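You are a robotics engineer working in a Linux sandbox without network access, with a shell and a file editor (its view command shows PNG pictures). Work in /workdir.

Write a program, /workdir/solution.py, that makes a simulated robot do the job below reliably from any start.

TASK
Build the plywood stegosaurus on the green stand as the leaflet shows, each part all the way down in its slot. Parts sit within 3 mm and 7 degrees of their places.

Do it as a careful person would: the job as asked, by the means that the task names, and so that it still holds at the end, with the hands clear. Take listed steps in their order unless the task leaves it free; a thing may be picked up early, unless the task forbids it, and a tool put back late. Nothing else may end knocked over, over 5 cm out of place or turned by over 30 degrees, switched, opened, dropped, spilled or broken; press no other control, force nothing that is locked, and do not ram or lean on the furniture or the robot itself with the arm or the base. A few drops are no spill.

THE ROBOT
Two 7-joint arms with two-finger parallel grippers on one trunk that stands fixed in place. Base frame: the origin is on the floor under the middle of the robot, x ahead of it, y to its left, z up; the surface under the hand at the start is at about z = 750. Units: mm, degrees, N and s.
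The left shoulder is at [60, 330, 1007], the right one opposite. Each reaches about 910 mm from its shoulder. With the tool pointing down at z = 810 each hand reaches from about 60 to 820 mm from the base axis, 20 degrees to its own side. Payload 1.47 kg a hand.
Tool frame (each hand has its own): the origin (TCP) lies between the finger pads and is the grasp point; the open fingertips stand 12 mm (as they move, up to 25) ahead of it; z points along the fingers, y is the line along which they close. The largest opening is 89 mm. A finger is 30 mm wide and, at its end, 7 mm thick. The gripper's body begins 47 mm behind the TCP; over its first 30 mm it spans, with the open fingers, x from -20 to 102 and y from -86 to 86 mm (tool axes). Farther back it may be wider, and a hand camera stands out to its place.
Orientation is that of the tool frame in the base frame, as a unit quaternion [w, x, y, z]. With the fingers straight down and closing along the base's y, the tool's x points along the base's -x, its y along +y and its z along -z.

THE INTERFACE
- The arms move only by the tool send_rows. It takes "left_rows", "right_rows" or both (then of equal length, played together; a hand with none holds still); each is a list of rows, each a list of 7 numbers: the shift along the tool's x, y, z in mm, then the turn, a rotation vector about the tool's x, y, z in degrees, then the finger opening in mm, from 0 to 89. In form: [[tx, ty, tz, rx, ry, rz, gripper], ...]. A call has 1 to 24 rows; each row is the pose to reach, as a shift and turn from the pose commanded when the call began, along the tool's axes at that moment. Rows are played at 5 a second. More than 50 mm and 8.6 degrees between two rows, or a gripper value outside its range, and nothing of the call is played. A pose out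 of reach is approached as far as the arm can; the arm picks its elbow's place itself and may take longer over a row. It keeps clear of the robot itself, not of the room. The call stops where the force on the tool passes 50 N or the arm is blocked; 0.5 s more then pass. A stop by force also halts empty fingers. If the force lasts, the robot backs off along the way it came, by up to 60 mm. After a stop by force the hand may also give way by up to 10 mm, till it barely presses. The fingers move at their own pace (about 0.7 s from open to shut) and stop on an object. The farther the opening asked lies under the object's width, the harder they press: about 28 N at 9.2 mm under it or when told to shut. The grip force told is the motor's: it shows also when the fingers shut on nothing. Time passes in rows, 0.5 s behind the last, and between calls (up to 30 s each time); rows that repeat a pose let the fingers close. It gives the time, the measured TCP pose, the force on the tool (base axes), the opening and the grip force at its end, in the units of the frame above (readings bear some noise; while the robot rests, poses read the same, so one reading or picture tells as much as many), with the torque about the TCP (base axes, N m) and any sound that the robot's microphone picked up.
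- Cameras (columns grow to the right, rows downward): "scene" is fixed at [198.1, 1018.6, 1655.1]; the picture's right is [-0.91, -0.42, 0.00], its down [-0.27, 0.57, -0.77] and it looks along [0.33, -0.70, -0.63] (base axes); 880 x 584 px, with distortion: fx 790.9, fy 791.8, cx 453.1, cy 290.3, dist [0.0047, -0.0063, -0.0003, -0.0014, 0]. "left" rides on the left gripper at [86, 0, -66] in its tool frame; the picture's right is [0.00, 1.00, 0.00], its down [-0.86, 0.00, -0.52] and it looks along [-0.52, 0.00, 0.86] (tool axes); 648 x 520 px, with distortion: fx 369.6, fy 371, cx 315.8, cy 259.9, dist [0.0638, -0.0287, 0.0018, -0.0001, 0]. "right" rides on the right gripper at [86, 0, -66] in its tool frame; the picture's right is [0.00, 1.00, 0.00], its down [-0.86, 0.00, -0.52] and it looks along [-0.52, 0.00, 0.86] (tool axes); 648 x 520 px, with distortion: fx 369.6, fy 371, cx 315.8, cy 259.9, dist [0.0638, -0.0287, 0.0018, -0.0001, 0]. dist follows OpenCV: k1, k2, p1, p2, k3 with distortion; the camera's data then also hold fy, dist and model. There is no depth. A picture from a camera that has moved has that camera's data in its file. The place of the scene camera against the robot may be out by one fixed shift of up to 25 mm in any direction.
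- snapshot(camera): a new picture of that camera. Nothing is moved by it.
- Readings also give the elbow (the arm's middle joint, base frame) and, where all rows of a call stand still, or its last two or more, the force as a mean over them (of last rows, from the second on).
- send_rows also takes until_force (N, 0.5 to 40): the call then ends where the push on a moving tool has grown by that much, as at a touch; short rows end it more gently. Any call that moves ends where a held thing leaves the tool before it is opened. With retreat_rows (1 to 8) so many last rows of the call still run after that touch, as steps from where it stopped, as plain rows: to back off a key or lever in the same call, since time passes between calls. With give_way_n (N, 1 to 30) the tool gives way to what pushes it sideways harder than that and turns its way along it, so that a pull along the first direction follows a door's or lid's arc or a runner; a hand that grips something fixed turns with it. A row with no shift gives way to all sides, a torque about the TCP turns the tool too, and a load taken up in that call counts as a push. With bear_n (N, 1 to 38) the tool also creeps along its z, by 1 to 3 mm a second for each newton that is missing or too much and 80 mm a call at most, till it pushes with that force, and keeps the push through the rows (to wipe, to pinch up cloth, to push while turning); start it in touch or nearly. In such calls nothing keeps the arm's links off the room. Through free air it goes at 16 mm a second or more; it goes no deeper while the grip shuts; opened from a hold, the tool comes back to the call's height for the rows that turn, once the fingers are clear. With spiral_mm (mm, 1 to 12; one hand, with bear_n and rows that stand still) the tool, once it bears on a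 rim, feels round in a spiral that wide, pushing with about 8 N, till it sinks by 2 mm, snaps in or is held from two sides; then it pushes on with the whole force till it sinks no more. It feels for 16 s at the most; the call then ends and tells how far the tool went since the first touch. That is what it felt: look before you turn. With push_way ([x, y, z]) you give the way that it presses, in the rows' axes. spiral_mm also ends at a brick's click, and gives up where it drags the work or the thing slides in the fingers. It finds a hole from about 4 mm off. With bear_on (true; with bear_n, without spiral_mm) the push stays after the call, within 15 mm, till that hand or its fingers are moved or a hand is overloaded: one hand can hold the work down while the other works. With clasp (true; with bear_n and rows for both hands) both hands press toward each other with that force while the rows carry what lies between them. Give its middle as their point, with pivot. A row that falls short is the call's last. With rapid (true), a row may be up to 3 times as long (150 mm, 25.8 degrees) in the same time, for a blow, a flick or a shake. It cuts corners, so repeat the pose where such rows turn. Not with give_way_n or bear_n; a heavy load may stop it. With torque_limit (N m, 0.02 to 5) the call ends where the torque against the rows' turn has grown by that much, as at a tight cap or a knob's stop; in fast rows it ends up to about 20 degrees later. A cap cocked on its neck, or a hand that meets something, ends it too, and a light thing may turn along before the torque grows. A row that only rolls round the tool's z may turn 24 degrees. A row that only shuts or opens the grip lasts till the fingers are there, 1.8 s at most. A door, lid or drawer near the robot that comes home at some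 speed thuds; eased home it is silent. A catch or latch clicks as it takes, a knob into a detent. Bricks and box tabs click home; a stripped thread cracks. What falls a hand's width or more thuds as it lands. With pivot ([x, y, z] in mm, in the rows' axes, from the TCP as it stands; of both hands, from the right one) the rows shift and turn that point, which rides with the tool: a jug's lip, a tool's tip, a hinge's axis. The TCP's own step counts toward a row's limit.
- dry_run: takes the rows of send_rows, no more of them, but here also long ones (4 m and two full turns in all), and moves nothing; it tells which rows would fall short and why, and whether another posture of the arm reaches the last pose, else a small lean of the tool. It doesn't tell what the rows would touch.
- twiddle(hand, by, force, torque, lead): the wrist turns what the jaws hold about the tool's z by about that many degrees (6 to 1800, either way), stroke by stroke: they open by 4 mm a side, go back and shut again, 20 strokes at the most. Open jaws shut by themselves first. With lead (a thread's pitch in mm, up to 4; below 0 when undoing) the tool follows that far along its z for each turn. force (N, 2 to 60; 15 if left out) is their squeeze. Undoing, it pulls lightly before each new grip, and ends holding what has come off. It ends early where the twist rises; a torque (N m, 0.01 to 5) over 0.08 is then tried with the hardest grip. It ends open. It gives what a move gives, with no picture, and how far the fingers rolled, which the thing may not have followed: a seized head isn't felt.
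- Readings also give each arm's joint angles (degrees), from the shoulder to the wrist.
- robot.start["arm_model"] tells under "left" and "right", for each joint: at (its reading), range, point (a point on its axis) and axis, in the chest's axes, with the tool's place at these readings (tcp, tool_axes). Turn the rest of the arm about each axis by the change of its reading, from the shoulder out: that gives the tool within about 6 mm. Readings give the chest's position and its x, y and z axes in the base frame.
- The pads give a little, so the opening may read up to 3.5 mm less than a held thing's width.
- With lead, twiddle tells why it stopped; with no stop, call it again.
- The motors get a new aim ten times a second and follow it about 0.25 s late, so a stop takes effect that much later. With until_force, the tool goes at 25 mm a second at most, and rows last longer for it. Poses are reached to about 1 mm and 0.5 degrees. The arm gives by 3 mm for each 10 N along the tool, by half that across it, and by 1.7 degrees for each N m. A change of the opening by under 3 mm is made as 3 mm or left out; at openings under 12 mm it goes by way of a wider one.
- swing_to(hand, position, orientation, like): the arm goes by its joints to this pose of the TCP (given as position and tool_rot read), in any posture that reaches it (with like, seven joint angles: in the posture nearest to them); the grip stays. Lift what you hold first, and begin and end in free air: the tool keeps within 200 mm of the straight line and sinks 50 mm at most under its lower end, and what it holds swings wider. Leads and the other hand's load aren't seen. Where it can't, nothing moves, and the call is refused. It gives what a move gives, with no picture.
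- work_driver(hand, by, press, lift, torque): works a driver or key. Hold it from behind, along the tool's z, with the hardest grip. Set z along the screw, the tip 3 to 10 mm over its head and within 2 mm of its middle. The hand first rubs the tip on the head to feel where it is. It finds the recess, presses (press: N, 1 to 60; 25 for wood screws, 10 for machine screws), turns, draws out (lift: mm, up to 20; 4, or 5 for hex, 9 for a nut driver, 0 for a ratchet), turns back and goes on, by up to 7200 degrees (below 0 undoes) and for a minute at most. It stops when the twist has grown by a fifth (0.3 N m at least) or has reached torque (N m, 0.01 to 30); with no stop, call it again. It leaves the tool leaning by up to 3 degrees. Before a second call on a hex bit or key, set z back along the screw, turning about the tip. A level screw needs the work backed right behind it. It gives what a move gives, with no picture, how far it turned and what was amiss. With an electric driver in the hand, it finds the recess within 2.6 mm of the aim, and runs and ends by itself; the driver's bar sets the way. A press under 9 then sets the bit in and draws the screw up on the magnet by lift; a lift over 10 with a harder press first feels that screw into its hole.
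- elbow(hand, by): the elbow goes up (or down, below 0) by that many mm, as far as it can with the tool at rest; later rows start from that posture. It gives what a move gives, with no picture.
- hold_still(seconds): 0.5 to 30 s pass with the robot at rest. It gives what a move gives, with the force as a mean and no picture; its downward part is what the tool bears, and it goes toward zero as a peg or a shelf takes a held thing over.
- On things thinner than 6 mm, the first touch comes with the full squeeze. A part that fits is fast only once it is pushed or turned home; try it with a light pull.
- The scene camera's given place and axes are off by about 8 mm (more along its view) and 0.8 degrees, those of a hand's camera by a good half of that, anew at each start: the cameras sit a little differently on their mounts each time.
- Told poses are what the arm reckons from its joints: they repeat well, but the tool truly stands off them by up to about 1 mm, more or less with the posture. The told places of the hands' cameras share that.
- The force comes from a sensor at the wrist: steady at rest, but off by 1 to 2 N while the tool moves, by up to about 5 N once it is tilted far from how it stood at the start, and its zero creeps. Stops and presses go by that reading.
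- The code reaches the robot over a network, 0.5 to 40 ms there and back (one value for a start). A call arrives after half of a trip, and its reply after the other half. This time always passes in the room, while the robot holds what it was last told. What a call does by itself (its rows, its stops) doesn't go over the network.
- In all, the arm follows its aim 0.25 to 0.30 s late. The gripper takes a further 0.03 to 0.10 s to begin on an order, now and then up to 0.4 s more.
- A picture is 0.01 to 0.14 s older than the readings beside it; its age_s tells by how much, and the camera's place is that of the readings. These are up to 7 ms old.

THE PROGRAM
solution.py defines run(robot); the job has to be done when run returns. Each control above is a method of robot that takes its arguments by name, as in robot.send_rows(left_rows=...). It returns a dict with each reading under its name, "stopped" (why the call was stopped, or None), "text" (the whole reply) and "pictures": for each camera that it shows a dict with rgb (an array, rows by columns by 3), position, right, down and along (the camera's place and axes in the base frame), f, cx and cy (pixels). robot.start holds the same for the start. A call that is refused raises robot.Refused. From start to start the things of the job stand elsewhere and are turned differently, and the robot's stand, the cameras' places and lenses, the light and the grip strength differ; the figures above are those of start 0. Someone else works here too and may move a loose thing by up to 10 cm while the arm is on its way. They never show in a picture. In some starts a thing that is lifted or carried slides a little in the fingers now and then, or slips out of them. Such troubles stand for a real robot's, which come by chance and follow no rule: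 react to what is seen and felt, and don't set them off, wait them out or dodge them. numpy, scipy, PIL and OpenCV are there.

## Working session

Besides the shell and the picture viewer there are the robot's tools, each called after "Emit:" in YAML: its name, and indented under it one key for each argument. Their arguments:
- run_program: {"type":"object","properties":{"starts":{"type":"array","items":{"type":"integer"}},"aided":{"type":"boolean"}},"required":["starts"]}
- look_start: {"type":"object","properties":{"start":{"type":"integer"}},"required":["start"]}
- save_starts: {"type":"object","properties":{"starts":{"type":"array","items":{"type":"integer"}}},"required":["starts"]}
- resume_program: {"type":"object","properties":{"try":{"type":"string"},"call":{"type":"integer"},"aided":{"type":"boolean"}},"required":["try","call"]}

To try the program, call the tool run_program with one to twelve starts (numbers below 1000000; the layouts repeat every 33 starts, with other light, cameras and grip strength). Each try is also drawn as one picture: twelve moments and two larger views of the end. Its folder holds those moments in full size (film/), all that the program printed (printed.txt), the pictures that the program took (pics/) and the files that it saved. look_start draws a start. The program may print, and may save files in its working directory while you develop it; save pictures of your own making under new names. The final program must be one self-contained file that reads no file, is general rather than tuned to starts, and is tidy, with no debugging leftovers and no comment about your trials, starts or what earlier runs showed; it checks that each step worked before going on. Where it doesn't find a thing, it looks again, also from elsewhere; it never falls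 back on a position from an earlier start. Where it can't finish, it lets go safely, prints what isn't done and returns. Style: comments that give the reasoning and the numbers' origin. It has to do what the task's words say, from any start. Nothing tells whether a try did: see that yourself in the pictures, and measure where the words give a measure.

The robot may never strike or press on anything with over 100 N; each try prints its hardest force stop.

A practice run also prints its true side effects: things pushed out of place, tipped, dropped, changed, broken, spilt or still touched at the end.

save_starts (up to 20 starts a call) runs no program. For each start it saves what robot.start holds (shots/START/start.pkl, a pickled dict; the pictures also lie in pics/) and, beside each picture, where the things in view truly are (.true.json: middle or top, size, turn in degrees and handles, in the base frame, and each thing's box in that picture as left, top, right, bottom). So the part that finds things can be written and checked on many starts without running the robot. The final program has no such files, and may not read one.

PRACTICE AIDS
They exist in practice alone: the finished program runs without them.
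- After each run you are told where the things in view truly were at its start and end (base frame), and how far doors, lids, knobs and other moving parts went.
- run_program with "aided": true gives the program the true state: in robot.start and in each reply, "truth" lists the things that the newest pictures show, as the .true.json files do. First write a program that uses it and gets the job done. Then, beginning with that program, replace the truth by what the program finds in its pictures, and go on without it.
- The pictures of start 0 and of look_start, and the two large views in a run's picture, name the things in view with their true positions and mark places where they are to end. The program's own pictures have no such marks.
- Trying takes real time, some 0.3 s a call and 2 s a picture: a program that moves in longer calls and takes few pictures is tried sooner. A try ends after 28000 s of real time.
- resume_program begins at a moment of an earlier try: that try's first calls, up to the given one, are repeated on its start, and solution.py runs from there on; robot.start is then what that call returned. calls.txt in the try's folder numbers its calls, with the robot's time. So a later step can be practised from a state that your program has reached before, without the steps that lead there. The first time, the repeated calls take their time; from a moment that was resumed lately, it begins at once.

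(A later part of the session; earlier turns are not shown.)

```bash
cd /workdir && cat src/80_run.py src/75_building.py
```

```text
# ----------------------------------------------------------------------------------------------
# The job
# ----------------------------------------------------------------------------------------------

ATTEMPTS = 8


def prepare(bench):
    """Find everything, and bring the stand to where both hands can work on it."""
    views = bench.survey([bench.stand, *bench.racks.values()])
    bench.calibrate(views)
    bench.leaflet = locate_leaflet(bench.racks["holder"], views, bench.things)
    bench.parts[-1].local = bench.racks["plate rack"].pose @ shift(0, -80, 8)
    with contextlib.suppress(Failed):  # for now the skull is only sought to keep clear of it
        search(bench, bench.parts[-1])
    bring_stand(bench)
    bench.calibrate(bench.calibration_views())


def assign(bench):
    """The leaflet's steps, each as a part of the kit, the body that it goes on and its seat there."""
    spare, steps = list(bench.parts), []
    for kind, on, seat in leaflet_steps():
        part = next(part for part in spare if part.name == kind)
        spare.remove(part)
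        steps.append((part, bench.stand if on is None else steps[on][0], seat))
    return steps


def is_home(part, support, seat):
    """Within 3 mm and 7 degrees is asked; the rest is a margin for the measurement."""
    apart, askew = seat_error(part, seat)
    return part.parent is support and apart < 2.2 and askew < 5.5


def fit_part(bench, part, support, seat):
    """One step of the leaflet. Whatever goes wrong, the part is looked for and tried again."""
    for arm in bench.arms.values():
        arm.tried = []
    held_for = 0
    for _ in range(ATTEMPTS):
        try:
            held_for = held_for + 1 if bench.holder(part) else 0
            if held_for > 3:  # three tries with this grip have failed
                lay_down(bench, bench.holder(part))
            arm = bench.holder(part) or take(bench, part, support.pose @ seat)
            if not turn_to_suit(bench, arm, support.pose @ seat):
                arm = hand_over(bench, arm, support.pose @ seat)
            if turn_to_suit(bench, arm, support.pose @ seat):
                set_in(bench, arm, support, seat)
            if is_home(part, support, seat):
                return
        except Failed as trouble:
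            print(f"{trouble}; trying again")
        finally:
            for arm in bench.arms.values():
                arm.reserved = []
    raise Failed(f"the {part.name} can't be got into its place")


def inspect(bench):
    """Measure the whole model from its four corners; a part that doesn't show there is lost."""
    stand, views = bench.stand, []
    for x, bearing in ((-110, 125), (-110, -125), (70, 55), (70, -55)):
        points = carry(stand.pose, [(x + along, 0, 110) for along in (-70, 0, 70)])
        choices = [(away, heading(stand.pose) + bearing + off, elevation, 180)
                   for elevation in (35, 45, 55) for away in (300, 260) for off in (0, 15, -15, 30, -30)]
        looks = (bench.look_at(arm, points, choices) for arm in bench.nearest_arms(points[1]))
        views += itertools.islice(filter(None, looks), 1)
    if not bench.check(stand, views[-1] if views else None):
        return inspect(bench)
    parts = bench.family(stand)[1:]
    free = {stand: on_table(2, 0.5), **{view.tool: VIEW_LEEWAY for view in views}, **dict.fromkeys(parts, IN_SLOT)}
    fit = Fit(views, bench.family(stand), bench.things, free, (6, 3, 2))
    for part in parts:
        if fit.count(part)[1] > 30 and fit.matched(part) < 0.3:
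            bench.lose(part)


def withdraw(bench):
    """Lay down what is still held, and take both hands well away from the model."""
    for arm in bench.arms.values():
        with contextlib.suppress(Failed):
            if arm.held:
                lay_down(bench, arm)
        with contextlib.suppress(Failed):
            bench.go(arm, resting_pose(arm))


def run(robot):
    bench = Bench(robot)
    steps = assign(bench)
    try:
        prepare(bench)
        for _ in range(3):
            for step in steps:
                if not is_home(*step):
                    fit_part(bench, *step)
            inspect(bench)
            if all(is_home(*step) for step in steps):
                break
    except (Failed, robot.Refused) as trouble:
        print(f"Giving up: {trouble}")
    withdraw(bench)
    missing = [part.name for part, support, seat in steps if not is_home(part, support, seat)]
    print(f"Not in place: {', '.join(missing)}" if missing else "The stegosaurus is built.")


# ----------------------------------------------------------------------------------------------
# Setting a part in. The hand's own camera sees it edge on, the other hand's sees its face.
# ----------------------------------------------------------------------------------------------

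# How far above its seat a part first meets its slot. Ribs and rings reach it with their cheeks.
ENGAGED = {"hind leg": 11, "foreleg": 11, "backbone": 29, "skull": 16}


def seat_error(part, seat):
    """How far a part is from its seat, in mm and degrees."""
    return distance(ways_round(part, part.local, seat)[0], part.local)


def release_height(bench, arm, seat):
    """How near to this seat the part can be brought as it is held, or None if not near enough.

    The slots are half a millimetre wider than the plywood, so a part sinks the rest by itself.
    """
    part = arm.held
    tool, space = seat @ inverse(part.local), seat_space(bench, arm, part, seat)
    if abs(part.local[1, 1]) < 0.9 or not can_lower(arm, tool):
        return None
    return next((height for height in (0.3, 1.5, 3, 5) if space.to_things(shift(z=height) @ tool, 5) > 0.8), None)


def turn_to_suit(bench, arm, seat):
    """Whether the held part can be set in; one that fits either way round is counted as it suits."""
    part = arm.held
    choices = [(release_height(bench, arm, put), put) for put in ways_round(part, part.pose, seat)]
    choices = [choice for choice in choices if choice[0] is not None]
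    if choices:
        part.local = part.local @ inverse(min(choices, key=lambda choice: choice[0])[1]) @ seat
    return bool(choices)


def watch(bench, arm, seat):
    """The other hand's view of the held part's face, as it will hang over its seat."""
    part = arm.held
    lower = part.dots[np.abs(part.dots[:, 0]) < 25] if part.name == "backbone" else part.dots
    lower = lower[lower[:, 2] < np.median(lower[:, 2])][::3]
    aways = (330, 380) if part.name == "backbone" else (260, 300, 350)
    view = bench.look_at(arm.other, carry(seat @ shift(z=30), lower),
                         face_on(arm.other, seat, aways, (30, 40, 50), (20, 40, 60)))
    if view is None:
        raise Failed(f"the {arm.other.side} hand gets no view of the {part.name}'s slot")
    return view


def loose_joints(bench, part, support):
    """The frames of the model that may have given a little, each with its leeway."""
    bodies = bench.family(bench.stand)[1:] if part.name == "backbone" else support.lineage()[:-1]
    return {bench.stand: on_table(2, 0.5), **{body: IN_SLOT for body in bodies}}


def set_in(bench, arm, support, seat):
    """Bring the held part over its seat, line it up by sight, lower it and let go."""
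    part, model = arm.held, bench.family(bench.stand)
    engaged, error = ENGAGED.get(part.name, 27), np.eye(4)
    top = max(carry(body.pose, body.corners)[:, 2].max() for body in model)
    clear = max(top + 15 - (support.pose @ seat)[2, 3], engaged + 15)

    def over(height):
        return error @ support.pose @ seat @ shift(z=height) @ inverse(part.local)

    def measure(*views):
        if not bench.check(bench.stand, views[0], slack=4):
            raise Failed("the stand had to be found anew")
        if fit_held(arm, views, bench.things, model, loose_joints(bench, part, support)) < 0.35:
            raise Failed(f"the {part.name} doesn't show in the hand")
        if release_height(bench, arm, support.pose @ seat) is None:
            raise Failed(f"the {part.name} has slid too far in the fingers")
        return views[-1].told @ inverse(views[-1].tool.local)

    bench.go(arm, over(clear))
    arm.reserve(over(0), over(clear / 2), over(clear + 60))
    measure(watch(bench, arm, support.pose @ seat))
    arm.move(over(clear))
    for _ in range(4):
        arm.move(over(engaged + 4), speed=100)
        error = measure(arm.other.look(), arm.look())
        if distance(arm.pose, over(engaged + 4))[0] < 2.5:
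            arm.move(over(engaged + 3), speed=40)
            if lower(arm, over, release_height(bench, arm, support.pose @ seat), engaged):
                break
    else:
        arm.move(over(clear), speed=100)
        raise Failed(f"the {part.name} doesn't go into its slot")

    # It is let go only once it is seen to be in the model.
    error = measure(arm.other.look(), arm.look())
    if distance(inverse(error) @ part.pose, support.pose @ seat)[0] > 7:
        arm.move(shift(z=clear) @ arm.pose, speed=60)
        raise Failed(f"the {part.name} has missed its slot")
    arm.let_go().put(support.pose @ seat, support)
    arm.set_fingers(thickness(part) + WAY_OUT)
    arm.move(shift(z=45) @ arm.pose, speed=80)
    views = [arm.other.look(), arm.look()]
    free = {**loose_joints(bench, part, support), **{view.tool: VIEW_LEEWAY for view in views}, part: JUST_SET}
    if Fit(views, model + [part], bench.things, free, (10, 6, 3, 2)).matched(part) < 0.35:
        bench.lose(part)
        raise Failed(f"the {part.name} isn't in its slot")


def lower(arm, over, height, engaged):
    """Lower the part to that height over its seat; False if it is stopped at the slot's mouth.

    The force reading is off by 1 to 2 N in motion, so a light stop is tried again a little harder.
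    """
    for force in (5, 7, 12):
        arm.move(over(height), speed=20, until_force=force)
        left = arm.pose[2, 3] - over(height)[2, 3]
        if left < 1.2 or (left > engaged - 6 and force > 5):
            break
    return left < 3
```

```bash
cd /workdir && cat src/10_geometry.py src/20_shapes.py src/25_kit.py
```

```text
import contextlib
import copy
import functools
import heapq
import itertools

import cv2
import numpy as np
from scipy import ndimage
from scipy.spatial.distance import cdist
from scipy.spatial.transform import Rotation

# ----------------------------------------------------------------------------------------------
# Poses: 4 x 4 matrices, in mm and degrees
# ----------------------------------------------------------------------------------------------


def shift(x=0.0, y=0.0, z=0.0):
    pose = np.eye(4)
    pose[:3, 3] = x, y, z
    return pose


def turn(x=0.0, y=0.0, z=0.0):
    """The pose that turns by this rotation vector."""
    pose = np.eye(4)
    pose[:3, :3] = cv2.Rodrigues(np.radians([float(x), float(y), float(z)]))[0]
    return pose


def inverse(pose):
    back = np.eye(4)
    back[:3, :3] = pose[:3, :3].T
    back[:3, 3] = -pose[:3, :3].T @ pose[:3, 3]
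    return back


def carry(pose, points):
    """Points given in a frame, as seen from the frame in which its pose is given."""
    return np.asarray(points, float) @ pose[:3, :3].T + pose[:3, 3]


def from_step(step):
    """The pose for six numbers: a shift, then a rotation vector."""
    return shift(*step[:3]) @ turn(*step[3:6])


def to_step(pose):
    return np.r_[pose[:3, 3], Rotation.from_matrix(pose[:3, :3]).as_rotvec(degrees=True)]


def from_axes(position, axes):
    """The pose with these three axes, which are squared up as they come rounded."""
    left, _, right = np.linalg.svd(np.array(axes, float).T)
    pose = shift(*position)
    pose[:3, :3] = left @ right
    return pose


def unit(vectors):
    vectors = np.asarray(vectors, float)
    return vectors / np.maximum(np.linalg.norm(vectors, axis=-1, keepdims=True), 1e-12)


def wrap(angle):
    return (angle + 180.0) % 360.0 - 180.0


def heading(pose):
    """Where the pose's x axis points, seen from above."""
    return np.degrees(np.arctan2(pose[1, 0], pose[0, 0]))


def distance(a, b):
    """How far two poses are apart, in mm and in degrees."""
    step = to_step(inverse(a) @ b)
    return np.linalg.norm(step[:3]), np.linalg.norm(step[3:])


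# ----------------------------------------------------------------------------------------------
# Shapes: everything on the table is made of flat slabs
# ----------------------------------------------------------------------------------------------

# Colours of level, lit surfaces, as multiples of the grey table top's red, green and blue.
PAINTS = {
    "table": (1.0, 1.0, 1.0),
    "wood": (1.49, 1.28, 0.96),
    "edge": (0.68, 0.52, 0.41),
    "rack": (0.59, 0.48, 0.40),
    "green": (0.72, 0.90, 0.57),
    "label": (1.45, 1.35, 1.05),
    "paper": (2.0, 1.9, 1.7),
    "hole": (0.22, 0.28, 0.18),
    "eye": (0.36, 0.27, 0.21),
    "red": (1.30, 0.52, 0.42),
    "orange": (1.40, 0.80, 0.37),
    "yellow": (1.45, 1.15, 0.44),
    "hand": (0.25, 0.25, 0.25),
}
PAINT = {name: number for number, name in enumerate(PAINTS)}
LOG_PAINTS = np.log(np.array(list(PAINTS.values())))

# A slab's outline lies in the first two axes of its own frame and its thickness along the third.
LEVEL = np.eye(4)  # outline in the body's x and y
UPRIGHT = turn(x=90)  # outline in the body's x and z
ACROSS = turn(z=90) @ turn(x=90)  # outline in the body's y and z


def cross2(a, b):
    return a[..., 0] * b[..., 1] - a[..., 1] * b[..., 0]


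def rectangle(x0, x1, y0, y1):
    return [(x0, y0), (x1, y0), (x1, y1), (x0, y1)]


def mirrored(half):
    """The whole outline of a symmetrical part from its right half."""
    return list(half) + [(-x, z) for x, z in reversed(half) if x != 0]


class Slab:
    """An outline with a thickness. With none it is a mark on a surface: a label, an eye."""

    def __init__(self, outline, low, high, frame, face, side=None):
        outline = np.array(outline, float)
        if cross2(outline, np.roll(outline, -1, 0)).sum() < 0:
            outline = outline[::-1]
        self.outline, self.low, self.high, self.frame = outline, low, high, frame
        self.face, self.side = PAINT[face], PAINT[side or face]
        self.runs = np.roll(outline, -1, 0) - outline
        self.outward = unit(self.runs[:, ::-1] * (1, -1))
        self.least = np.r_[outline.min(0), low] - 0.01
        self.most = np.r_[outline.max(0), high] + 0.01

    def corners(self):
        return carry(self.frame, [(*xy, w) for w in (self.low, self.high) for xy in self.outline])

    def rim(self, spacing):
        """Points along the outline."""
        counts = np.ceil(np.linalg.norm(self.runs, axis=1) / spacing).astype(int)
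        return np.array([start + run * k / n for start, run, n in zip(self.outline, self.runs, counts)
                         for k in range(n)])

    def grid(self, spacing):
        """Points all over the inside of the outline."""
        points = np.mgrid[self.least[0] + spacing / 2:self.most[0]:spacing,
                          self.least[1] + spacing / 2:self.most[1]:spacing].reshape(2, -1).T
        return points[self.covers(points)]

    def lifted(self, points, levels):
        """Points of the outline's plane at these levels of the thickness, in the body's frame."""
        return carry(self.frame, np.vstack([np.c_[points, np.full(len(points), w)] for w in levels]))

    def dots(self):
        """Points all over the surface, too close for a fingertip to get between them."""
        walls = np.unique(np.linspace(self.low, self.high, int((self.high - self.low) / 10) + 2))
        return np.vstack([self.lifted(self.rim(4), walls), self.lifted(self.grid(6.5), {self.low, self.high})])

    def edges_facing(self, eye):
        """Both ends of every edge of a face that is turned to the eye (slab's frame)."""
        lit = ((eye[:2] - self.outline) * self.outward).sum(1) > 0
        rims = [np.c_[self.outline, np.full(len(lit), w)] for w in (self.low, self.high)]
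        starts, ends = [], []
        for rim, seen in zip(rims, (eye[2] < self.low, eye[2] > self.high)):
            keep = np.full(len(lit), seen) | (lit & (self.high > self.low))
            starts.append(rim[keep])
            ends.append(np.roll(rim, -1, 0)[keep])
        keep = (lit | np.roll(lit, 1)) & (self.high > self.low)
        return np.vstack(starts + [rims[0][keep]]), np.vstack(ends + [rims[1][keep]])

    def covers(self, points):
        """Whether the outline encloses these points."""
        above = self.outline[:, 1] > points[:, 1:2]
        spans = above != np.roll(above, -1, 1)
        left = cross2(self.runs, points[:, None, :2] - self.outline) * self.runs[:, 1] > 0
        return (spans & left).sum(1) % 2 == 1

    def hit(self, eye, rays):
        """The rays that meet the slab, how far along, the paint and the normal there."""
        rays = np.where(np.abs(rays) < 1e-9, 1e-9, rays)
        a, b = (self.least - eye) / rays, (self.most - eye) / rays
        enter, leave = np.minimum(a, b).max(1), np.maximum(a, b).min(1)
        near = np.flatnonzero((leave > enter) & (leave > 0))
        rays = rays[near]
        far = np.full(len(near), np.inf)
        paint, normal = np.full(len(near), self.face), np.zeros((len(near), 3))
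        if len(near) and not self.low <= eye[2] <= self.high:
            upper = eye[2] > self.high
            along = ((self.high if upper else self.low) - eye[2]) / rays[:, 2]
            far = np.where((along > 0) & self.covers(eye + rays * along[:, None]), along, np.inf)
            normal[:, 2] = 1 if upper else -1
        lit = np.flatnonzero(((eye[:2] - self.outline) * self.outward).sum(1) > 0)
        if len(near) and len(lit) and self.high > self.low:
            offset, flat = self.outline[lit] - eye[:2], rays[:, None, :2]
            slant = cross2(flat, self.runs[lit]) + 1e-12
            along, share = cross2(offset, self.runs[lit]) / slant, cross2(offset, flat) / slant
            depth = eye[2] + along * rays[:, 2:]
            along[(along <= 0) | (share < 0) | (share > 1)
                  | (depth < self.low) | (depth > self.high)] = np.inf
            wall = along.min(1) < far
            far[wall], paint[wall] = along.min(1)[wall], self.side
            normal[wall] = np.c_[self.outward[lit[along.argmin(1)[wall]]], np.zeros(wall.sum())]
        return near, far, paint, normal


def box(x0, x1, y0, y1, z0, z1, paint):
    return Slab(rectangle(x0, x1, y0, y1), z0, z1, LEVEL, paint)


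class Body:
    """A rigid thing. Its pose is kept relative to what it rests on or is held by."""

    def __init__(self, name, slabs=(), parent=None, local=np.eye(4)):
        self.name, self.slabs, self.parent, self.local = name, list(slabs), parent, local.copy()

    @property
    def pose(self):
        return self.local if self.parent is None else self.parent.pose @ self.local

    def put(self, pose, parent=None):
        self.parent = parent
        self.local = pose.copy() if parent is None else inverse(parent.pose) @ pose

    def lineage(self):
        return [self] + (self.parent.lineage() if self.parent else [])

    def corners(self):
        return np.vstack([slab.corners() for slab in self.slabs])

    def dots(self):
        return np.vstack([slab.dots() for slab in self.slabs])

    @property
    def middle(self):
        return carry(self.pose, (self.corners.min(0) + self.corners.max(0)) / 2)


def cast(eye, rays, bodies):
    """What each ray meets first: distance, number of the body (or -1), paint and normal."""
    far, owner = np.full(len(rays), np.inf), np.full(len(rays), -1)
    paint, normal = np.full(len(rays), PAINT["table"]), np.tile([0.0, 0.0, 1.0], (len(rays), 1))
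    for number, body in enumerate(bodies):
        pose = body.pose
        for slab in body.slabs:
            frame = pose @ slab.frame
            near, along, colour, facing = slab.hit(carry(inverse(frame), eye), rays @ frame[:3, :3])
            first = along < far[near]
            near = near[first]
            far[near], owner[near], paint[near] = along[first], number, colour[first]
            normal[near] = facing[first] @ frame[:3, :3].T
    return far, owner, paint, normal




# ----------------------------------------------------------------------------------------------
# The kit. All sizes were measured by fitting outlines to close pictures of the parts.
# A part's frame: x across its face, y through its thickness, z up, origin in the middle of its foot.
# ----------------------------------------------------------------------------------------------

TABLE = 750.0
PLY = 5.0
SLOT = 2.75  # half the width of every slot
MOUTH = 4.25  # half its width at the lead-in, which is 2.6 deep


def foot_slot(mouth, depth):
    """The right half of a slot that is open downward, from its ceiling to its mouth."""
    return [(0, mouth + depth), (SLOT, mouth + depth), (SLOT, mouth + 2.6), (MOUTH, mouth)]


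def plate_notch(top):
    """The notch 14 mm beside a rib's middle that takes a back plate, and the rib's crown."""
    return [(16.75, top - 4.8), (16.75, top - 13), (11.25, top - 13), (11.25, top - 2.9),
            (9.75, top - 0.5), (0, top)]


def leg(apart, crotch, hip, top):
    """A leg frame whose 12 mm tabs stand this far from its middle."""
    return [(0, crotch), (apart - 11, crotch - 4.5), (apart - 4, crotch / 2), (apart - 6, 11),
            (apart - 6, 1), (apart - 5, 0), (apart + 5, 0), (apart + 6, 1), (apart + 6, 11),
            (apart + 9, 13), (apart + 6, crotch / 2), (hip, crotch + 8), (hip - 3, top - 14),
            (hip - 11, top), (MOUTH, top), (SLOT, top - 2.6), (SLOT, top - 14), (0, top - 14)]


HALF_OUTLINES = {
    "hind leg": leg(23, 60.5, 30, 115),
    "foreleg": leg(16, 52.3, 24, 101),
    "long rib": foot_slot(43.1, 11.1) + [(18.1, 42.7), (21.1, 21.1), (19.1, 0), (25.6, 0),
                                         (30.1, 27.9), (29.8, 56.2), (27, 65.9), (20.9, 72.5),
                                         (18.1, 73.6)] + plate_notch(76.4),
    "plain rib": foot_slot(34.1, 11.1) + [(16.1, 33.7), (19.1, 16.8), (17.1, 0), (23.6, 0),
                                          (28.1, 22.1), (27.8, 47), (25.1, 55.9), (19.4, 61.9),
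                                          (10.9, 64.8), (0, 65.4)],
    "short rib": foot_slot(25.1, 11.1) + [(14.1, 24.7), (17.1, 12.1), (15.1, 0), (21.6, 0),
                                          (26.1, 17), (25.8, 38.1), (23.5, 47.9),
                                          (17.9, 54.8)] + plate_notch(58.4),
    "wide ring": foot_slot(12, 11.1) + [(8.5, 11.7), (11.6, 5.8), (9.7, 0), (15.6, 0), (20.1, 9),
                                        (19.8, 23.1), (18, 30.9), (14, 36.1), (8, 38.7), (0, 39.3)],
    "narrow ring": foot_slot(6.1, 11.1) + [(5.4, 5.9), (8.7, 2.7), (6.6, 0), (10.8, 0), (15.1, 5.8),
                                           (14.9, 17), (13.4, 23.9), (10.4, 28.5), (5.9, 30.8),
                                           (0, 31.3)],
    "spikes": foot_slot(0, 10.1) + [(11, 0), (12, 14.1), (26.1, 48.1), (24.6, 49.2), (4, 22.1),
                                    (0, 21.2)],
    "large plate": foot_slot(0, 10.1) + [(12, 0), (23, 22), (22, 31.2), (2, 52), (0, 52)],
    "small plate": foot_slot(0, 10.1) + [(12, 0), (20, 17.8), (19, 25.2), (2, 42), (0, 42)],
}
FACE_PAINTS = {"spikes": "yellow", "large plate": "red", "small plate": "orange"}

# The backbone from tail to neck: x, its upper and its lower edge. Notches go half way through.
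SPINE = np.array([(-218, 38, 34), (-198, 40, 22), (-172, 39, 19), (-145, 41.8, 19.8),
                  (-116, 50, 24), (-84, 60, 30), (-40, 67, 37), (0, 68, 38), (40, 62, 32),
                  (84, 46, 16), (114, 29, 5), (140, 18, 0), (160, 16, 0)], float)
NOTCHES = (-198, -172, -144, -116, -56, -28, 0, 28, 56, 114)
LEGS_AT = 84  # the two notches in the lower edge, and the holes in the stand
PEG_AT = 152

# The skull's origin is in the mouth of its socket.
SKULL_OUTLINE = [(-14, 0), (30.7, 0), (37.6, 3), (36.6, 9), (20.7, 16), (6.3, 24), (-8, 24), (-15, 16)]
SKULL_THICKNESS = 15.7


def notch_floor(x):
    return np.interp(x, SPINE[:, 0], SPINE[:, 1:].mean(1))


def spine_edge(column, notches):
    """The upper (column 1) or lower (column 2) edge of the backbone with its notches cut in."""
    inward = -2.6 if column == 1 else 2.6
    points = [(x, z) for x, z in SPINE[:, [0, column]] if min(abs(x - n) for n in notches) > MOUTH]
    for n in notches:
        rim = np.interp(n + np.array([-MOUTH, -SLOT, SLOT, MOUTH]), SPINE[:, 0], SPINE[:, column])
        first = sum(x < n for x, _ in points)
        points[first:first] = [(n - MOUTH, rim[0]), (n - SLOT, rim[1] + inward),
                               (n - SLOT, notch_floor(n)), (n + SLOT, notch_floor(n)),
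                               (n + SLOT, rim[2] + inward), (n + MOUTH, rim[3])]
    return points


def arc(x, y, radius, angles):
    return [(x + radius * np.cos(a), y + radius * np.sin(a)) for a in np.radians(angles)]


def part_slabs(kind):
    if kind == "backbone":
        outline = spine_edge(2, (-LEGS_AT, LEGS_AT)) + spine_edge(1, NOTCHES)[::-1]
        peg = [(PEG_AT + x, z) for x, z in ((-6, 17.4), (6, 16.2), (6, 29), (4.5, 32), (-4.5, 32), (-6, 29))]
        return [Slab(outline, -PLY / 2, PLY / 2, UPRIGHT, "wood", "edge"),
                Slab(peg, -PLY / 2, PLY / 2, UPRIGHT, "edge")]
    if kind == "skull":
        half, eye = SKULL_THICKNESS / 2, arc(9.3, 15.7, 3.4, range(0, 360, 45))
        return [Slab(SKULL_OUTLINE, -half, half, UPRIGHT, "wood", "edge")] + [
            Slab(eye, side, side, UPRIGHT, "eye") for side in (-half - 0.1, half + 0.1)]
    return [Slab(mirrored(HALF_OUTLINES[kind]), -PLY / 2, PLY / 2, UPRIGHT,
                 FACE_PAINTS.get(kind, "wood"), "edge")]


def stand_slabs():
    """The stand's frame: x toward the head, origin under its middle. The label is at -y."""
    outline = []
    for quarter, (x, y) in enumerate(((105, 25), (-105, 25), (-105, -25), (105, -25))):
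        outline += arc(x, y, 30, 90 * quarter + np.arange(0, 91, 18))
    holes = [rectangle(x - SLOT, x + SLOT, side * y - 6.25, side * y + 6.25)
             for x, y in ((-LEGS_AT, 23), (LEGS_AT, 16)) for side in (-1, 1)]
    return [Slab(outline, 0, 20, LEVEL, "green"),
            Slab(rectangle(-45, 45, -50, -36), 20.1, 20.1, LEVEL, "label")] + [
        Slab(hole, 20.1, 20.1, LEVEL, "hole") for hole in holes]


def rack_slabs(length, width, grooves):
    """A base 8 mm thick with a pair of rails along x for each groove (its y and its half width)."""
    slabs = [box(-length / 2, length / 2, -width / 2, width / 2, 0, 8, "rack")]
    for y, half in grooves:
        for inner in (y + half, y - half - 4.7):
            slabs.append(box(5 - length / 2, length / 2 - 5, inner, inner + 4.7, 8, 17, "rack"))
    return slabs


def holder_slabs():
    return [box(-110, 110, -30, 30, 0, 8, "rack")] + [
        box(x - 2.4, x + 2.4, -14, 14, 8, top, "rack") for x, top in ((-LEGS_AT, 65), (LEGS_AT, 51))]


def leaflet_slabs(margin=0):
    """An A3 board that leans back by 30 degrees; the origin is under the middle of its lower edge."""
    return [Slab(rectangle(-210 - margin, 210 + margin, 0, 297), 0, 0, shift(z=5.5) @ turn(x=60), "paper")]


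# How the kit comes laid out: each rack's shape, and its parts with their x, y and z in it.
RACKS = {
    "bone rack": (rack_slabs(270, 160, [(y, 2.9) for y in (-60, -20, 20, 60)]),
                  [(kind, x, y, 8) for y, row in ((-60, ("short rib", "wide ring", "plain rib")),
                                                  (-20, ("wide ring", "spikes", "foreleg")),
                                                  (20, ("narrow ring", "short rib", "long rib")),
                                                  (60, ("spikes", "plain rib", "hind leg")))
                   for x, kind in zip((-92, 0, 92), row)]),
    "plate rack": (rack_slabs(160, 220, [(70, 2.9), (20, 2.9), (-30, 2.9), (-80, 8.4)]),
                   [("large plate", -40, 70, 8), ("small plate", 40, 70, 8),
                    ("small plate", -40, 20, 8), ("small plate", 40, 20, 8),
                    ("small plate", -40, -30, 8), ("large plate", 40, -30, 8)]),
    "holder": (holder_slabs(), [("backbone", 0, 0, 12)]),
}

LEG_FOOT = 10.0  # the height of the holes' floors
SPINE_BASE = LEG_FOOT + 101 - notch_floor(-LEGS_AT)  # the hind leg's notch ends 101 above its foot


def slot_ceiling(kind):
    return HALF_OUTLINES[kind][0][1]


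def leaflet_steps():
    """The build in the leaflet's order: each part, the step that it goes on, and its seat there."""
    steps = [("hind leg", None, shift(-LEGS_AT, 0, LEG_FOOT) @ turn(z=90)),
             ("foreleg", None, shift(LEGS_AT, 0, LEG_FOOT) @ turn(z=90)),
             ("backbone", None, shift(z=SPINE_BASE))]
    for kind, places in (("long rib", [0]), ("plain rib", [28, -28]), ("short rib", [56, -56]),
                         ("wide ring", [114, -116]), ("narrow ring", [-144]), ("spikes", [-172, -198])):
        steps += [(kind, 2, shift(x, 0, notch_floor(x) - slot_ceiling(kind)) @ turn(z=90)) for x in places]
    for kind, rib in (("large plate", 3), ("small plate", 6), ("small plate", 7)):
        floor = HALF_OUTLINES[steps[rib][0]][-1][1] - 13
        steps += [(kind, rib, shift(x, 0, floor - slot_ceiling(kind)) @ turn(z=90)) for x in (14, -14)]
    return steps + [("skull", 2, shift(PEG_AT, 0, 19))]
```

```bash
cd /workdir && cat src/30_vision.py src/40_arm.py
```

```text
# ----------------------------------------------------------------------------------------------
# Vision: the edges of the shapes are laid over a picture and shifted till they match it
# ----------------------------------------------------------------------------------------------

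# Log colours are compared as brightness and two hues. Hue counts threefold: shade leaves it alone.
TONES = np.array([[1 / 3, 1 / 3, 1 / 3], [2.1, 0.0, -2.1], [-1.2, 2.4, -1.2]]).T
UPRIGHT_SHADE = 0.65  # an upright face is this much darker (log) than a level one ...
SHADE_RANGE = 0.5  # ... give or take this, by where the light comes from
EDGE_NOISE = 1.0  # px; generous, since the errors of neighbouring samples go together
GAMMA = 2.2


def camera_pose(picture):
    return from_axes(picture["position"], [picture[axis] for axis in ("right", "down", "along")])


class View:
    """A hand camera's picture, freed of distortion, with the frames that it hangs on.

    told is the tool's pose by the arm's own reckoning, tool where the fit finds it to have been,
    mount the camera on it, and hands are the bodies of the robot that may hide something.
    """

    def __init__(self, picture, told, mount):
        self.told, self.tool, self.mount, self.hands = told, Body("tool", local=told), mount, []
        self.focal = np.array([picture["f"], picture.get("fy", picture["f"])], float)
        self.centre = np.array([picture["cx"], picture["cy"]], float)
        lens = np.array([[self.focal[0], 0, self.centre[0]], [0, self.focal[1], self.centre[1]],
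                         [0, 0, 1]])
        self.size = np.array(picture["rgb"].shape[1::-1])
        maps = cv2.initUndistortRectifyMap(lens, np.array(picture.get("dist", [0.0] * 5), float),
                                           None, lens, tuple(self.size), cv2.CV_32FC1)
        self.rgb = cv2.remap(picture["rgb"], *maps, cv2.INTER_CUBIC, borderMode=cv2.BORDER_REPLICATE)
        self.valid = ((maps[0] > 4) & (maps[0] < self.size[0] - 5)
                      & (maps[1] > 4) & (maps[1] < self.size[1] - 5))

    def enter(self):
        """The camera's pose; one mount serves all views of an arm, so it is hung on this one."""
        self.mount.parent = self.tool
        return self.mount.pose

    def tones(self):
        """The picture as brightness and hues; the offset keeps the grain of dark places down."""
        return cv2.blur(np.log(self.rgb.astype(np.float32) + 8) @ TONES.astype(np.float32), (3, 3))

    def pixels(self, seen):
        """Where points in the camera's frame show."""
        return seen[..., :2] / np.maximum(seen[..., 2:], 1.0) * self.focal + self.centre

    def project(self, points):
        return self.pixels(carry(inverse(self.enter()), points))

    def rays(self, pixels):
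        flat = (pixels - self.centre) / self.focal
        return unit(np.c_[flat, np.ones(len(flat))]) @ self.enter()[:3, :3].T

    def shows(self, pixels):
        whole = np.clip(np.rint(pixels), 0, self.size - 1).astype(int)
        return self.valid[whole[..., 1], whole[..., 0]]


def sample(image, pixels):
    pixels = pixels.astype(np.float32)
    return cv2.remap(image, pixels[..., 0], pixels[..., 1], cv2.INTER_LINEAR,
                     borderMode=cv2.BORDER_REPLICATE)


def lit_as_seen(view, tones, pixels, surfaces):
    """Expected tones, with each surface as bright as the picture shows most of it to be.

    In the shade, plywood may be lighter or darker than its rim or the rack behind it.
    """
    if tones.size:
        excess = sample(view.tones, pixels)[..., 0] - tones[..., 0]
        excess -= np.median(excess)
        for surface in np.unique(surfaces):
            on = surfaces == surface
            tones[on, 0] += np.clip(np.median(excess[on]), -SHADE_RANGE, SHADE_RANGE) * on.sum() / (on.sum() + 1)
    return tones


class Edges:
    """Points along the edges of some bodies that a view should show, with the step in colour."""

    def __init__(self, view, bodies, scene, spacing=4.0):
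        self.view, self.bodies = view, list(bodies)
        camera = view.enter()
        owner, local, tangent = self.spread(camera, spacing)
        self.owner, self.local = owner, local
        seen = self.seen()
        pixels = view.pixels(seen)
        across = unit((view.pixels(seen + 0.1 * tangent) - pixels)[:, ::-1] * (1, -1))
        keep = np.flatnonzero((seen[:, 2] > 30) & view.shows(pixels))

        # Seven rays a point: is it hidden, and how far does one even surface show on each side?
        offsets = np.array([-3.0, -1.7, -0.7, 0.0, 0.7, 1.7, 3.0])
        probes = pixels[keep, None] + offsets[:, None] * across[keep, None]
        others = [body for body in scene if body not in self.bodies]
        far, met, paint, normal = cast(camera[:3, 3], view.rays(probes.reshape(-1, 2)),
                                       self.bodies + others + view.hands)
        far, met, paint, upright = (a.reshape(-1, 7) for a in (far, met, paint, 1 - np.clip(normal[:, 2], 0, 1)))
        tone = (LOG_PAINTS[paint] - UPRIGHT_SHADE * upright[..., None]) @ TONES
        even, wide = (np.abs(tone[:, pair] - tone[:, [2, 4]]).max((1, 2)) < 0.12 for pair in ([1, 5], [0, 6]))
        depth = np.linalg.norm(seen[keep], axis=1)
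        good = ((far[:, 3] > depth - 0.5) & (far[:, [2, 4]].min(1) < depth + 8) & even
                & (paint != PAINT["hand"]).all(1))
        sides = np.flatnonzero(good)[:, None], np.where(wide[good, None], (0, 6), (1, 5))
        surfaces = (met * len(PAINTS) + paint) * 3 + np.rint(2 * upright)
        step = np.diff(lit_as_seen(view, tone[sides], probes[sides], surfaces[sides]), axis=1)[:, 0]
        clear = np.linalg.norm(step, axis=1) > 0.22
        keep, self.step = keep[good][clear], step[clear]
        self.owner, self.local, self.across = owner[keep], local[keep], across[keep]
        # A faint edge may be lost in a shadow, and a close neighbour blurs into it.
        self.trust = np.minimum(np.linalg.norm(self.step, axis=1) / 0.6, 1) * np.where(wide[good][clear], 1, 0.5)
        self.found = self.strength = None

    def spread(self, camera, spacing):
        """Points so many pixels apart along all edges: their body, place on it and direction."""
        owners, places, tangents = [np.zeros(0, int)], [np.zeros((0, 3))], [np.zeros((0, 3))]
        for number, body in enumerate(self.bodies):
            for slab in body.slabs:
                frame = inverse(camera) @ body.pose @ slab.frame
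                starts, ends = slab.edges_facing(inverse(frame)[:3, 3])
                a, b = carry(frame, starts), carry(frame, ends)
                length = np.linalg.norm(self.view.pixels(b) - self.view.pixels(a), axis=1)
                length = np.clip(length, 1e-6, 1000)
                counts = np.where(length > 4, np.ceil((length - 3.9) / spacing), 0).astype(int)
                edge = np.repeat(np.arange(len(counts)), counts)
                index = np.arange(len(edge)) - np.repeat(np.cumsum(counts) - counts, counts)
                share = 0.5 + (index - (counts[edge] - 1) / 2) * spacing / length[edge]
                owners.append(np.full(len(edge), number))
                places.append(carry(slab.frame, starts[edge] + (ends - starts)[edge] * share[:, None]))
                tangents.append(unit(b - a)[edge])
        return np.concatenate(owners), np.vstack(places), np.vstack(tangents)

    def seen(self):
        """The points in the camera's frame, with the bodies where they are now thought to be."""
        back = inverse(self.view.enter())
        poses = np.array([back @ body.pose for body in self.bodies])[self.owner]
        return np.einsum("nij,nj->ni", poses[:, :3, :3], self.local) + poses[:, :3, 3]

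    def likeness(self, steps):
        """0 to 1: how well measured colour steps (..., point, 3) agree with the expected ones."""
        size = np.linalg.norm(self.step, axis=1)
        along = np.maximum((steps * self.step).sum(-1) / size, 0)
        agreement = along ** 2 / ((steps ** 2).sum(-1) + 1e-4)
        return agreement * np.tanh(along / (0.5 * size))

    def search(self, reach):
        """Look up to so many pixels across each edge for the best matching colour step."""
        self.strength, self.found = np.zeros(len(self.owner)), np.zeros((len(self.owner), 2))
        if not len(self.owner):
            return
        pixels = self.view.pixels(self.seen())
        offsets = np.arange(-reach - 4, reach + 4.1, 0.5)
        line = pixels + offsets[:, None, None] * self.across
        along = self.across[:, ::-1] * (1, -1)
        image = self.view.rgb.astype(np.float32)
        strip = sum(sample(image, line + k * along) for k in (-1.2, 0, 1.2)) / 3
        tones = np.log(strip + 8) @ TONES
        likeness = self.likeness(tones[8:] - tones[:-8])[4:-4]

        # The edge lies where the light changes fastest from the one colour to the other.
        light = cv2.GaussianBlur((strip / 255) ** GAMMA, (1, 7), 1.2)
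        change = unit(light[8:] - light[:-8])[4:-4]
        slope = light[2:] - light[:-2]
        before, here, after = ((slope[7 + k:len(slope) - 7 + k] * change).sum(-1) for k in (-1, 0, 1))
        offsets = offsets[8:-8]
        merit = likeness * (here >= before) * (here > after) * (here > 0)
        best = (merit * (1 - 0.4 * (offsets[:, None] / reach) ** 2)).argmax(0), np.arange(len(pixels))
        bend = np.minimum(before[best] + after[best] - 2 * here[best], -1e-9)
        offset = offsets[best[0]] + 0.5 * np.clip((before[best] - after[best]) / (2 * bend), -1, 1)
        self.found = pixels + offset[:, None] * self.across
        self.strength = np.where(merit[best] > 0.2, merit[best], 0.0)

    def misses(self):
        return ((self.view.pixels(self.seen()) - self.found) * self.across).sum(1)

    def slopes(self, frame):
        """How the misses change with a small step (mm, degrees) of a frame, in its own axes."""
        seen, camera = self.seen(), self.view.enter()
        moved = np.array([frame in body.lineage() for body in self.bodies], float)[self.owner]
        moved -= frame in self.view.mount.lineage()
        scaled = self.across * self.view.focal / seen[:, 2:]
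        push = np.c_[scaled, -(scaled * seen[:, :2]).sum(1) / seen[:, 2]] * moved[:, None]
        into = inverse(frame.pose) @ camera
        push = push @ into[:3, :3].T
        return np.c_[push, np.radians(np.cross(carry(into, seen), push))]


class Fit:
    """Moves the free frames till the bodies' edges match the views.

    free maps each frame to how far it may be off (three shifts and three turns in its own axes,
    0 for none). The search across the edges narrows from round to round, by reaches (px).
    """

    def __init__(self, views, bodies, scene, free, reaches=(8, 4, 2), spacing=4.0):
        self.frames = list(free)
        self.before = [frame.local.copy() for frame in self.frames]
        self.leeway = np.maximum(np.concatenate([free[frame] for frame in self.frames] + [[]]), 1e-4)
        for reach in reaches:
            self.edges = [Edges(view, bodies, scene, spacing) for view in views]
            for edges in self.edges:
                edges.search(reach)
            for width in (0.6, 0.4, 0.3, 0.25) if self.frames else ():
                self.improve(max(width * reach, 0.6))

    def improve(self, width):
        """One Gauss-Newton step; edge points that miss by much more than width (px) drop out."""
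        offsets = [to_step(inverse(old) @ frame.local) for old, frame in zip(self.before, self.frames)]
        self.normal = np.diag(self.leeway ** -2.0)
        pull = self.normal @ np.concatenate(offsets)
        for edges in self.edges:
            misses = edges.misses()
            weight = edges.strength * edges.trust / (1 + (misses / width) ** 2) ** 2 / EDGE_NOISE ** 2
            slopes = np.hstack([edges.slopes(frame) for frame in self.frames])
            self.normal += slopes.T @ (slopes * weight[:, None])
            pull += slopes.T @ (weight * misses)
        steps = -np.linalg.solve(self.normal, pull).reshape(-1, 6)
        for frame, step in zip(self.frames, steps):
            frame.local = frame.local @ from_step(step)

    def count(self, body=None, tolerance=1.2):
        """How many edge points (of one body, or of all) were found in place, and how many should be."""
        found = total = 0.0
        for edges in self.edges:
            weight = edges.trust * (edges.owner == edges.bodies.index(body) if body else 1)
            found += weight @ ((edges.strength > 0) & (np.abs(edges.misses()) < tolerance))
            total += weight.sum()
        return found, total

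    def matched(self, body=None, tolerance=1.2):
        """The share that was found; a few points alone make a low share."""
        found, total = self.count(body, tolerance)
        return found / (total + 8)

    def doubt(self, frame):
        """The standard error of a free frame's six numbers."""
        first = 6 * self.frames.index(frame)
        return np.sqrt(np.diag(np.linalg.inv(self.normal)))[first:first + 6]

    def undo(self):
        for frame, old in zip(self.frames, self.before):
            frame.local = old.copy()


# ----------------------------------------------------------------------------------------------
# The arms
# ----------------------------------------------------------------------------------------------

DOWN = turn(y=180)  # the tool pointing down, its camera on the side of the robot
WIDE_OPEN = 89.0
ROWS_PER_SECOND, ROWS_PER_CALL = 5, 24
STRETCH = 641.0  # shoulder to wrist; 649 with a straight elbow, which the arm never quite makes
JOINT_MARGIN = 8.0


class Failed(Exception):
    """A step that didn't work out."""


class Chain:
    """An arm's joints, after robot.start["arm_model"]: for planning what it can reach."""

    def __init__(self, model, chest):
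        self.at, self.limits = np.array(model["at"]), np.array(model["range"])
        self.points = carry(chest, model["point"])
        self.axes = unit(model["axis"]) @ chest[:3, :3].T
        self.tool = chest @ from_axes(model["tcp"], model["tool_axes"])
        self.shoulder = self.points[0]

    def forward(self, joints):
        """The tool's pose, and a point on each joint's axis and its direction."""
        moved, points, axes = np.eye(4), np.empty((7, 3)), np.empty((7, 3))
        for k, angle in enumerate(np.radians(joints - self.at)):
            axes[k] = moved[:3, :3] @ self.axes[k]
            points[k] = moved[:3, :3] @ self.points[k] + moved[:3, 3]
            joint = np.eye(4)
            joint[:3, :3] = cv2.Rodrigues(self.axes[k] * angle)[0]
            joint[:3, 3] = self.points[k] - joint[:3, :3] @ self.points[k]
            moved = moved @ joint
        return moved @ self.tool, points, axes

    def solve(self, pose, seed=None):
        """Joint angles for a pose, or None. The third joint stays put, which keeps the elbow up."""
        if np.linalg.norm(carry(pose, (0, 0, -247)) - self.shoulder) > STRETCH + 80:
            return None
        joints = self.rough(pose) if seed is None else np.array(seed, float)
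        used = [0, 1, 3, 4, 5, 6]
        for _ in range(40):
            tool, points, axes = self.forward(joints)
            twist = cv2.Rodrigues(pose[:3, :3] @ tool[:3, :3].T)[0].ravel()
            miss = np.r_[pose[:3, 3] - tool[:3, 3], 300 * twist]
            if np.abs(miss).max() < 0.3:
                break
            slopes = np.c_[np.cross(axes, tool[:3, 3] - points), 300 * axes][used].T
            step = np.degrees(np.linalg.solve(slopes.T @ slopes + 60 * np.eye(6), slopes.T @ miss))
            joints[used] += step * min(1.0, 25 / np.abs(step).max())
        else:
            return None
        if seed is None:
            joints = wrap(joints)
        bent = np.linalg.norm(points[4] - self.shoulder) < STRETCH
        return joints if bent and self.ease(joints) > JOINT_MARGIN else None

    def ease(self, joints):
        """Degrees to the nearest joint limit, or to a straight wrist, at which the arm loses a freedom."""
        return min(*(joints - self.limits[:, 0]), *(self.limits[:, 1] - joints), abs(joints[5]) - 5)

    def rough(self, pose):
        """A half bent arm that faces the pose, with its last joint turned about right."""
        joints = np.array([0.0, 10.0, 0.0, 110.0, 0.0, 80.0, 0.0])
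        now = self.forward(joints)[0][:3, 3] - self.shoulder
        goal = carry(pose, (0, 0, -200)) - self.shoulder
        joints[0] = self.axes[0, 2] * wrap(np.degrees(np.arctan2(goal[1], goal[0])
                                                      - np.arctan2(now[1], now[0])))
        tool, _, axes = self.forward(joints)
        joints[6] = np.degrees(np.arctan2(np.cross(tool[:3, 0], pose[:3, 0]) @ axes[6],
                                          tool[:3, 0] @ pose[:3, 0]))
        return joints


def finger_lead(gap):
    """How far the fingertips stand ahead of the TCP; measured by touching the table."""
    return np.interp(gap, [0, 16, 40, 65, 89], [24.5, 25.4, 24.4, 20.3, 12.2])


def hand_boxes(gap):
    """The hand as boxes in the tool's frame (x, y and z from and to), from pictures of it."""
    tip, inner = finger_lead(gap), gap / 2
    boxes = [(36, 113, -14, 14, -128, -64),  # camera
             (-58, -30, -14, 14, -121, -81),  # socket at the back
             (-31, 31, -53, 53, -90, -45), (-38, 38, -53, 53, -185, -90)]  # housing
    for x, near, far, back, front in ((15, inner, inner + 7, tip - 42, tip),  # pad
                                      (9, inner, inner + 14, tip - 50, tip - 10),
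                                      (16, inner, inner + 26, -50, tip - 40),  # links
                                      (8, inner, 53 + 0.4 * gap, -90, -29 - 0.15 * gap)):
        boxes += [(-x, x, near, far, back, front), (-x, x, -far, -near, back, front)]
    return np.array(boxes, float)


def between(a, b, reach, angle):
    """Poses along the straight way from a to b, at most reach mm and angle degrees apart."""
    step = to_step(inverse(a) @ b)
    count = max(np.linalg.norm(step[:3]) / reach, np.linalg.norm(step[3:]) / angle, 1)
    count = int(np.ceil(count - 1e-6))
    return [a @ from_step(step * k / count) for k in range(1, count + 1)]


class Arm:
    """One arm with its gripper and camera."""

    def __init__(self, robot, side):
        self.robot, self.side, self.other, self.held = robot, side, None, None
        start = robot.start
        chest = from_axes(start["chest position"], start["chest axes"])
        self.chain = Chain(start["arm_model"][side], chest)
        self.tool = Body("tool")  # what a held part rides on
        self.opening = WIDE_OPEN  # as asked; self.gap is as read
        self.reserved = []  # poses, with their joints, that the other arm is to keep clear of
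        self.tried = []  # poses at which it has gone for the present part, to try others next
        self.read(start)
        self.mount = Body("mount", local=inverse(self.pose) @ camera_pose(start["pictures"][side]))

    def read(self, reply):
        w, *vector = reply[self.side + "_tool_rot"]
        self.pose = shift(*reply[self.side + "_position"])
        self.pose[:3, :3] = Rotation.from_quat([*vector, w]).as_matrix()
        self.tool.local = self.pose
        self.joints = np.array(reply[self.side + "_joint angles"], float)
        self.gap = reply[self.side + "_finger_gap"]
        self.force = np.array(reply[self.side + "_contact_force"], float)
        self.stopped = reply.get("stopped")
        if self.held and self.gap < 1.0:
            part = self.let_go()
            raise Failed(f"the {part.name} slipped out of the fingers")

    def hold(self, part, grip):
        self.held, part.parent, part.local = part, self.tool, inverse(grip)

    def let_go(self):
        """The held part stays behind where it is now, on nothing known."""
        part, self.held = self.held, None
        part.put(part.pose)
        return part

    def reserve(self, *poses):
        """Stay where you are, with room to go to these poses."""
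        stations = [(pose, self.chain.solve(pose, self.joints)) for pose in poses]
        self.reserved = [(self.pose, self.joints)] + [each for each in stations if each[1] is not None]

    def play(self, poses, **options):
        """Play these poses as rows. They count from the measured pose, so errors don't add up."""
        for first in range(0, len(poses), ROWS_PER_CALL):
            back = inverse(self.pose)
            rows = [[*map(float, to_step(back @ pose)), float(self.opening)]
                    for pose in poses[first:first + ROWS_PER_CALL]]
            self.read(self.robot.send_rows(**{self.side + "_rows": rows}, **options))
            if self.stopped or distance(self.pose, poses[first + len(rows) - 1])[0] > 8:
                return False
        return True

    def move(self, *corners, speed=200.0, **options):
        """Go straight from corner to corner, at this speed in mm/s."""
        poses, reach = [], speed / ROWS_PER_SECOND
        for a, b in zip([self.pose, *corners], corners):
            if not np.allclose(a, b):
                poses += between(a, b, reach, min(7.5, reach / 2))
        return self.play(poses, **options)

    def set_fingers(self, opening):
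        if opening != self.opening:
            self.opening = opening
            self.play([self.pose])

    def swing(self, pose, joints):
        """Go by the joints. The robot refuses a wide swing, so that is made in two halves."""
        x, y, z, w = Rotation.from_matrix(pose[:3, :3]).as_quat()
        try:
            self.read(self.robot.swing_to(hand=self.side, position=pose[:3, 3].tolist(),
                                          orientation=[w, x, y, z], like=joints.tolist()))
        except self.robot.Refused:
            half = (self.joints + joints) / 2
            return (np.abs(joints - half).max() > 8 and self.swing(self.chain.forward(half)[0], half)
                    and self.swing(pose, joints))
        return not self.stopped

    def look(self):
        """A picture, once the arm has come to rest."""
        self.read(self.robot.hold_still(seconds=0.5))
        picture = self.robot.snapshot(camera=self.side)["pictures"][self.side]
        view = View(picture, self.pose, self.mount)
        view.hands = [self.shape(view.tool, own=True), self.other.shape(Body("tool", local=self.other.pose))]
        return view

    def shape(self, tool, own=False):
        """The hand as a body, 1 mm too large all round: nothing is measured next to its image."""
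        boxes = hand_boxes(self.gap)[1 if own else 0:] + (-1, 1, -1, 1, -1, 1)
        return Body("hand", [box(*sides, "hand") for sides in boxes], tool)

    def aimed(self, target, away, bearing, elevation, roll=0.0):
        """The tool's pose that puts the camera so far from the target, and so high in that bearing."""
        camera = (shift(*target) @ turn(z=bearing) @ turn(y=90 - elevation) @ shift(z=away)
                  @ turn(x=180) @ turn(z=roll - 90))
        return camera @ inverse(self.mount.local)
```

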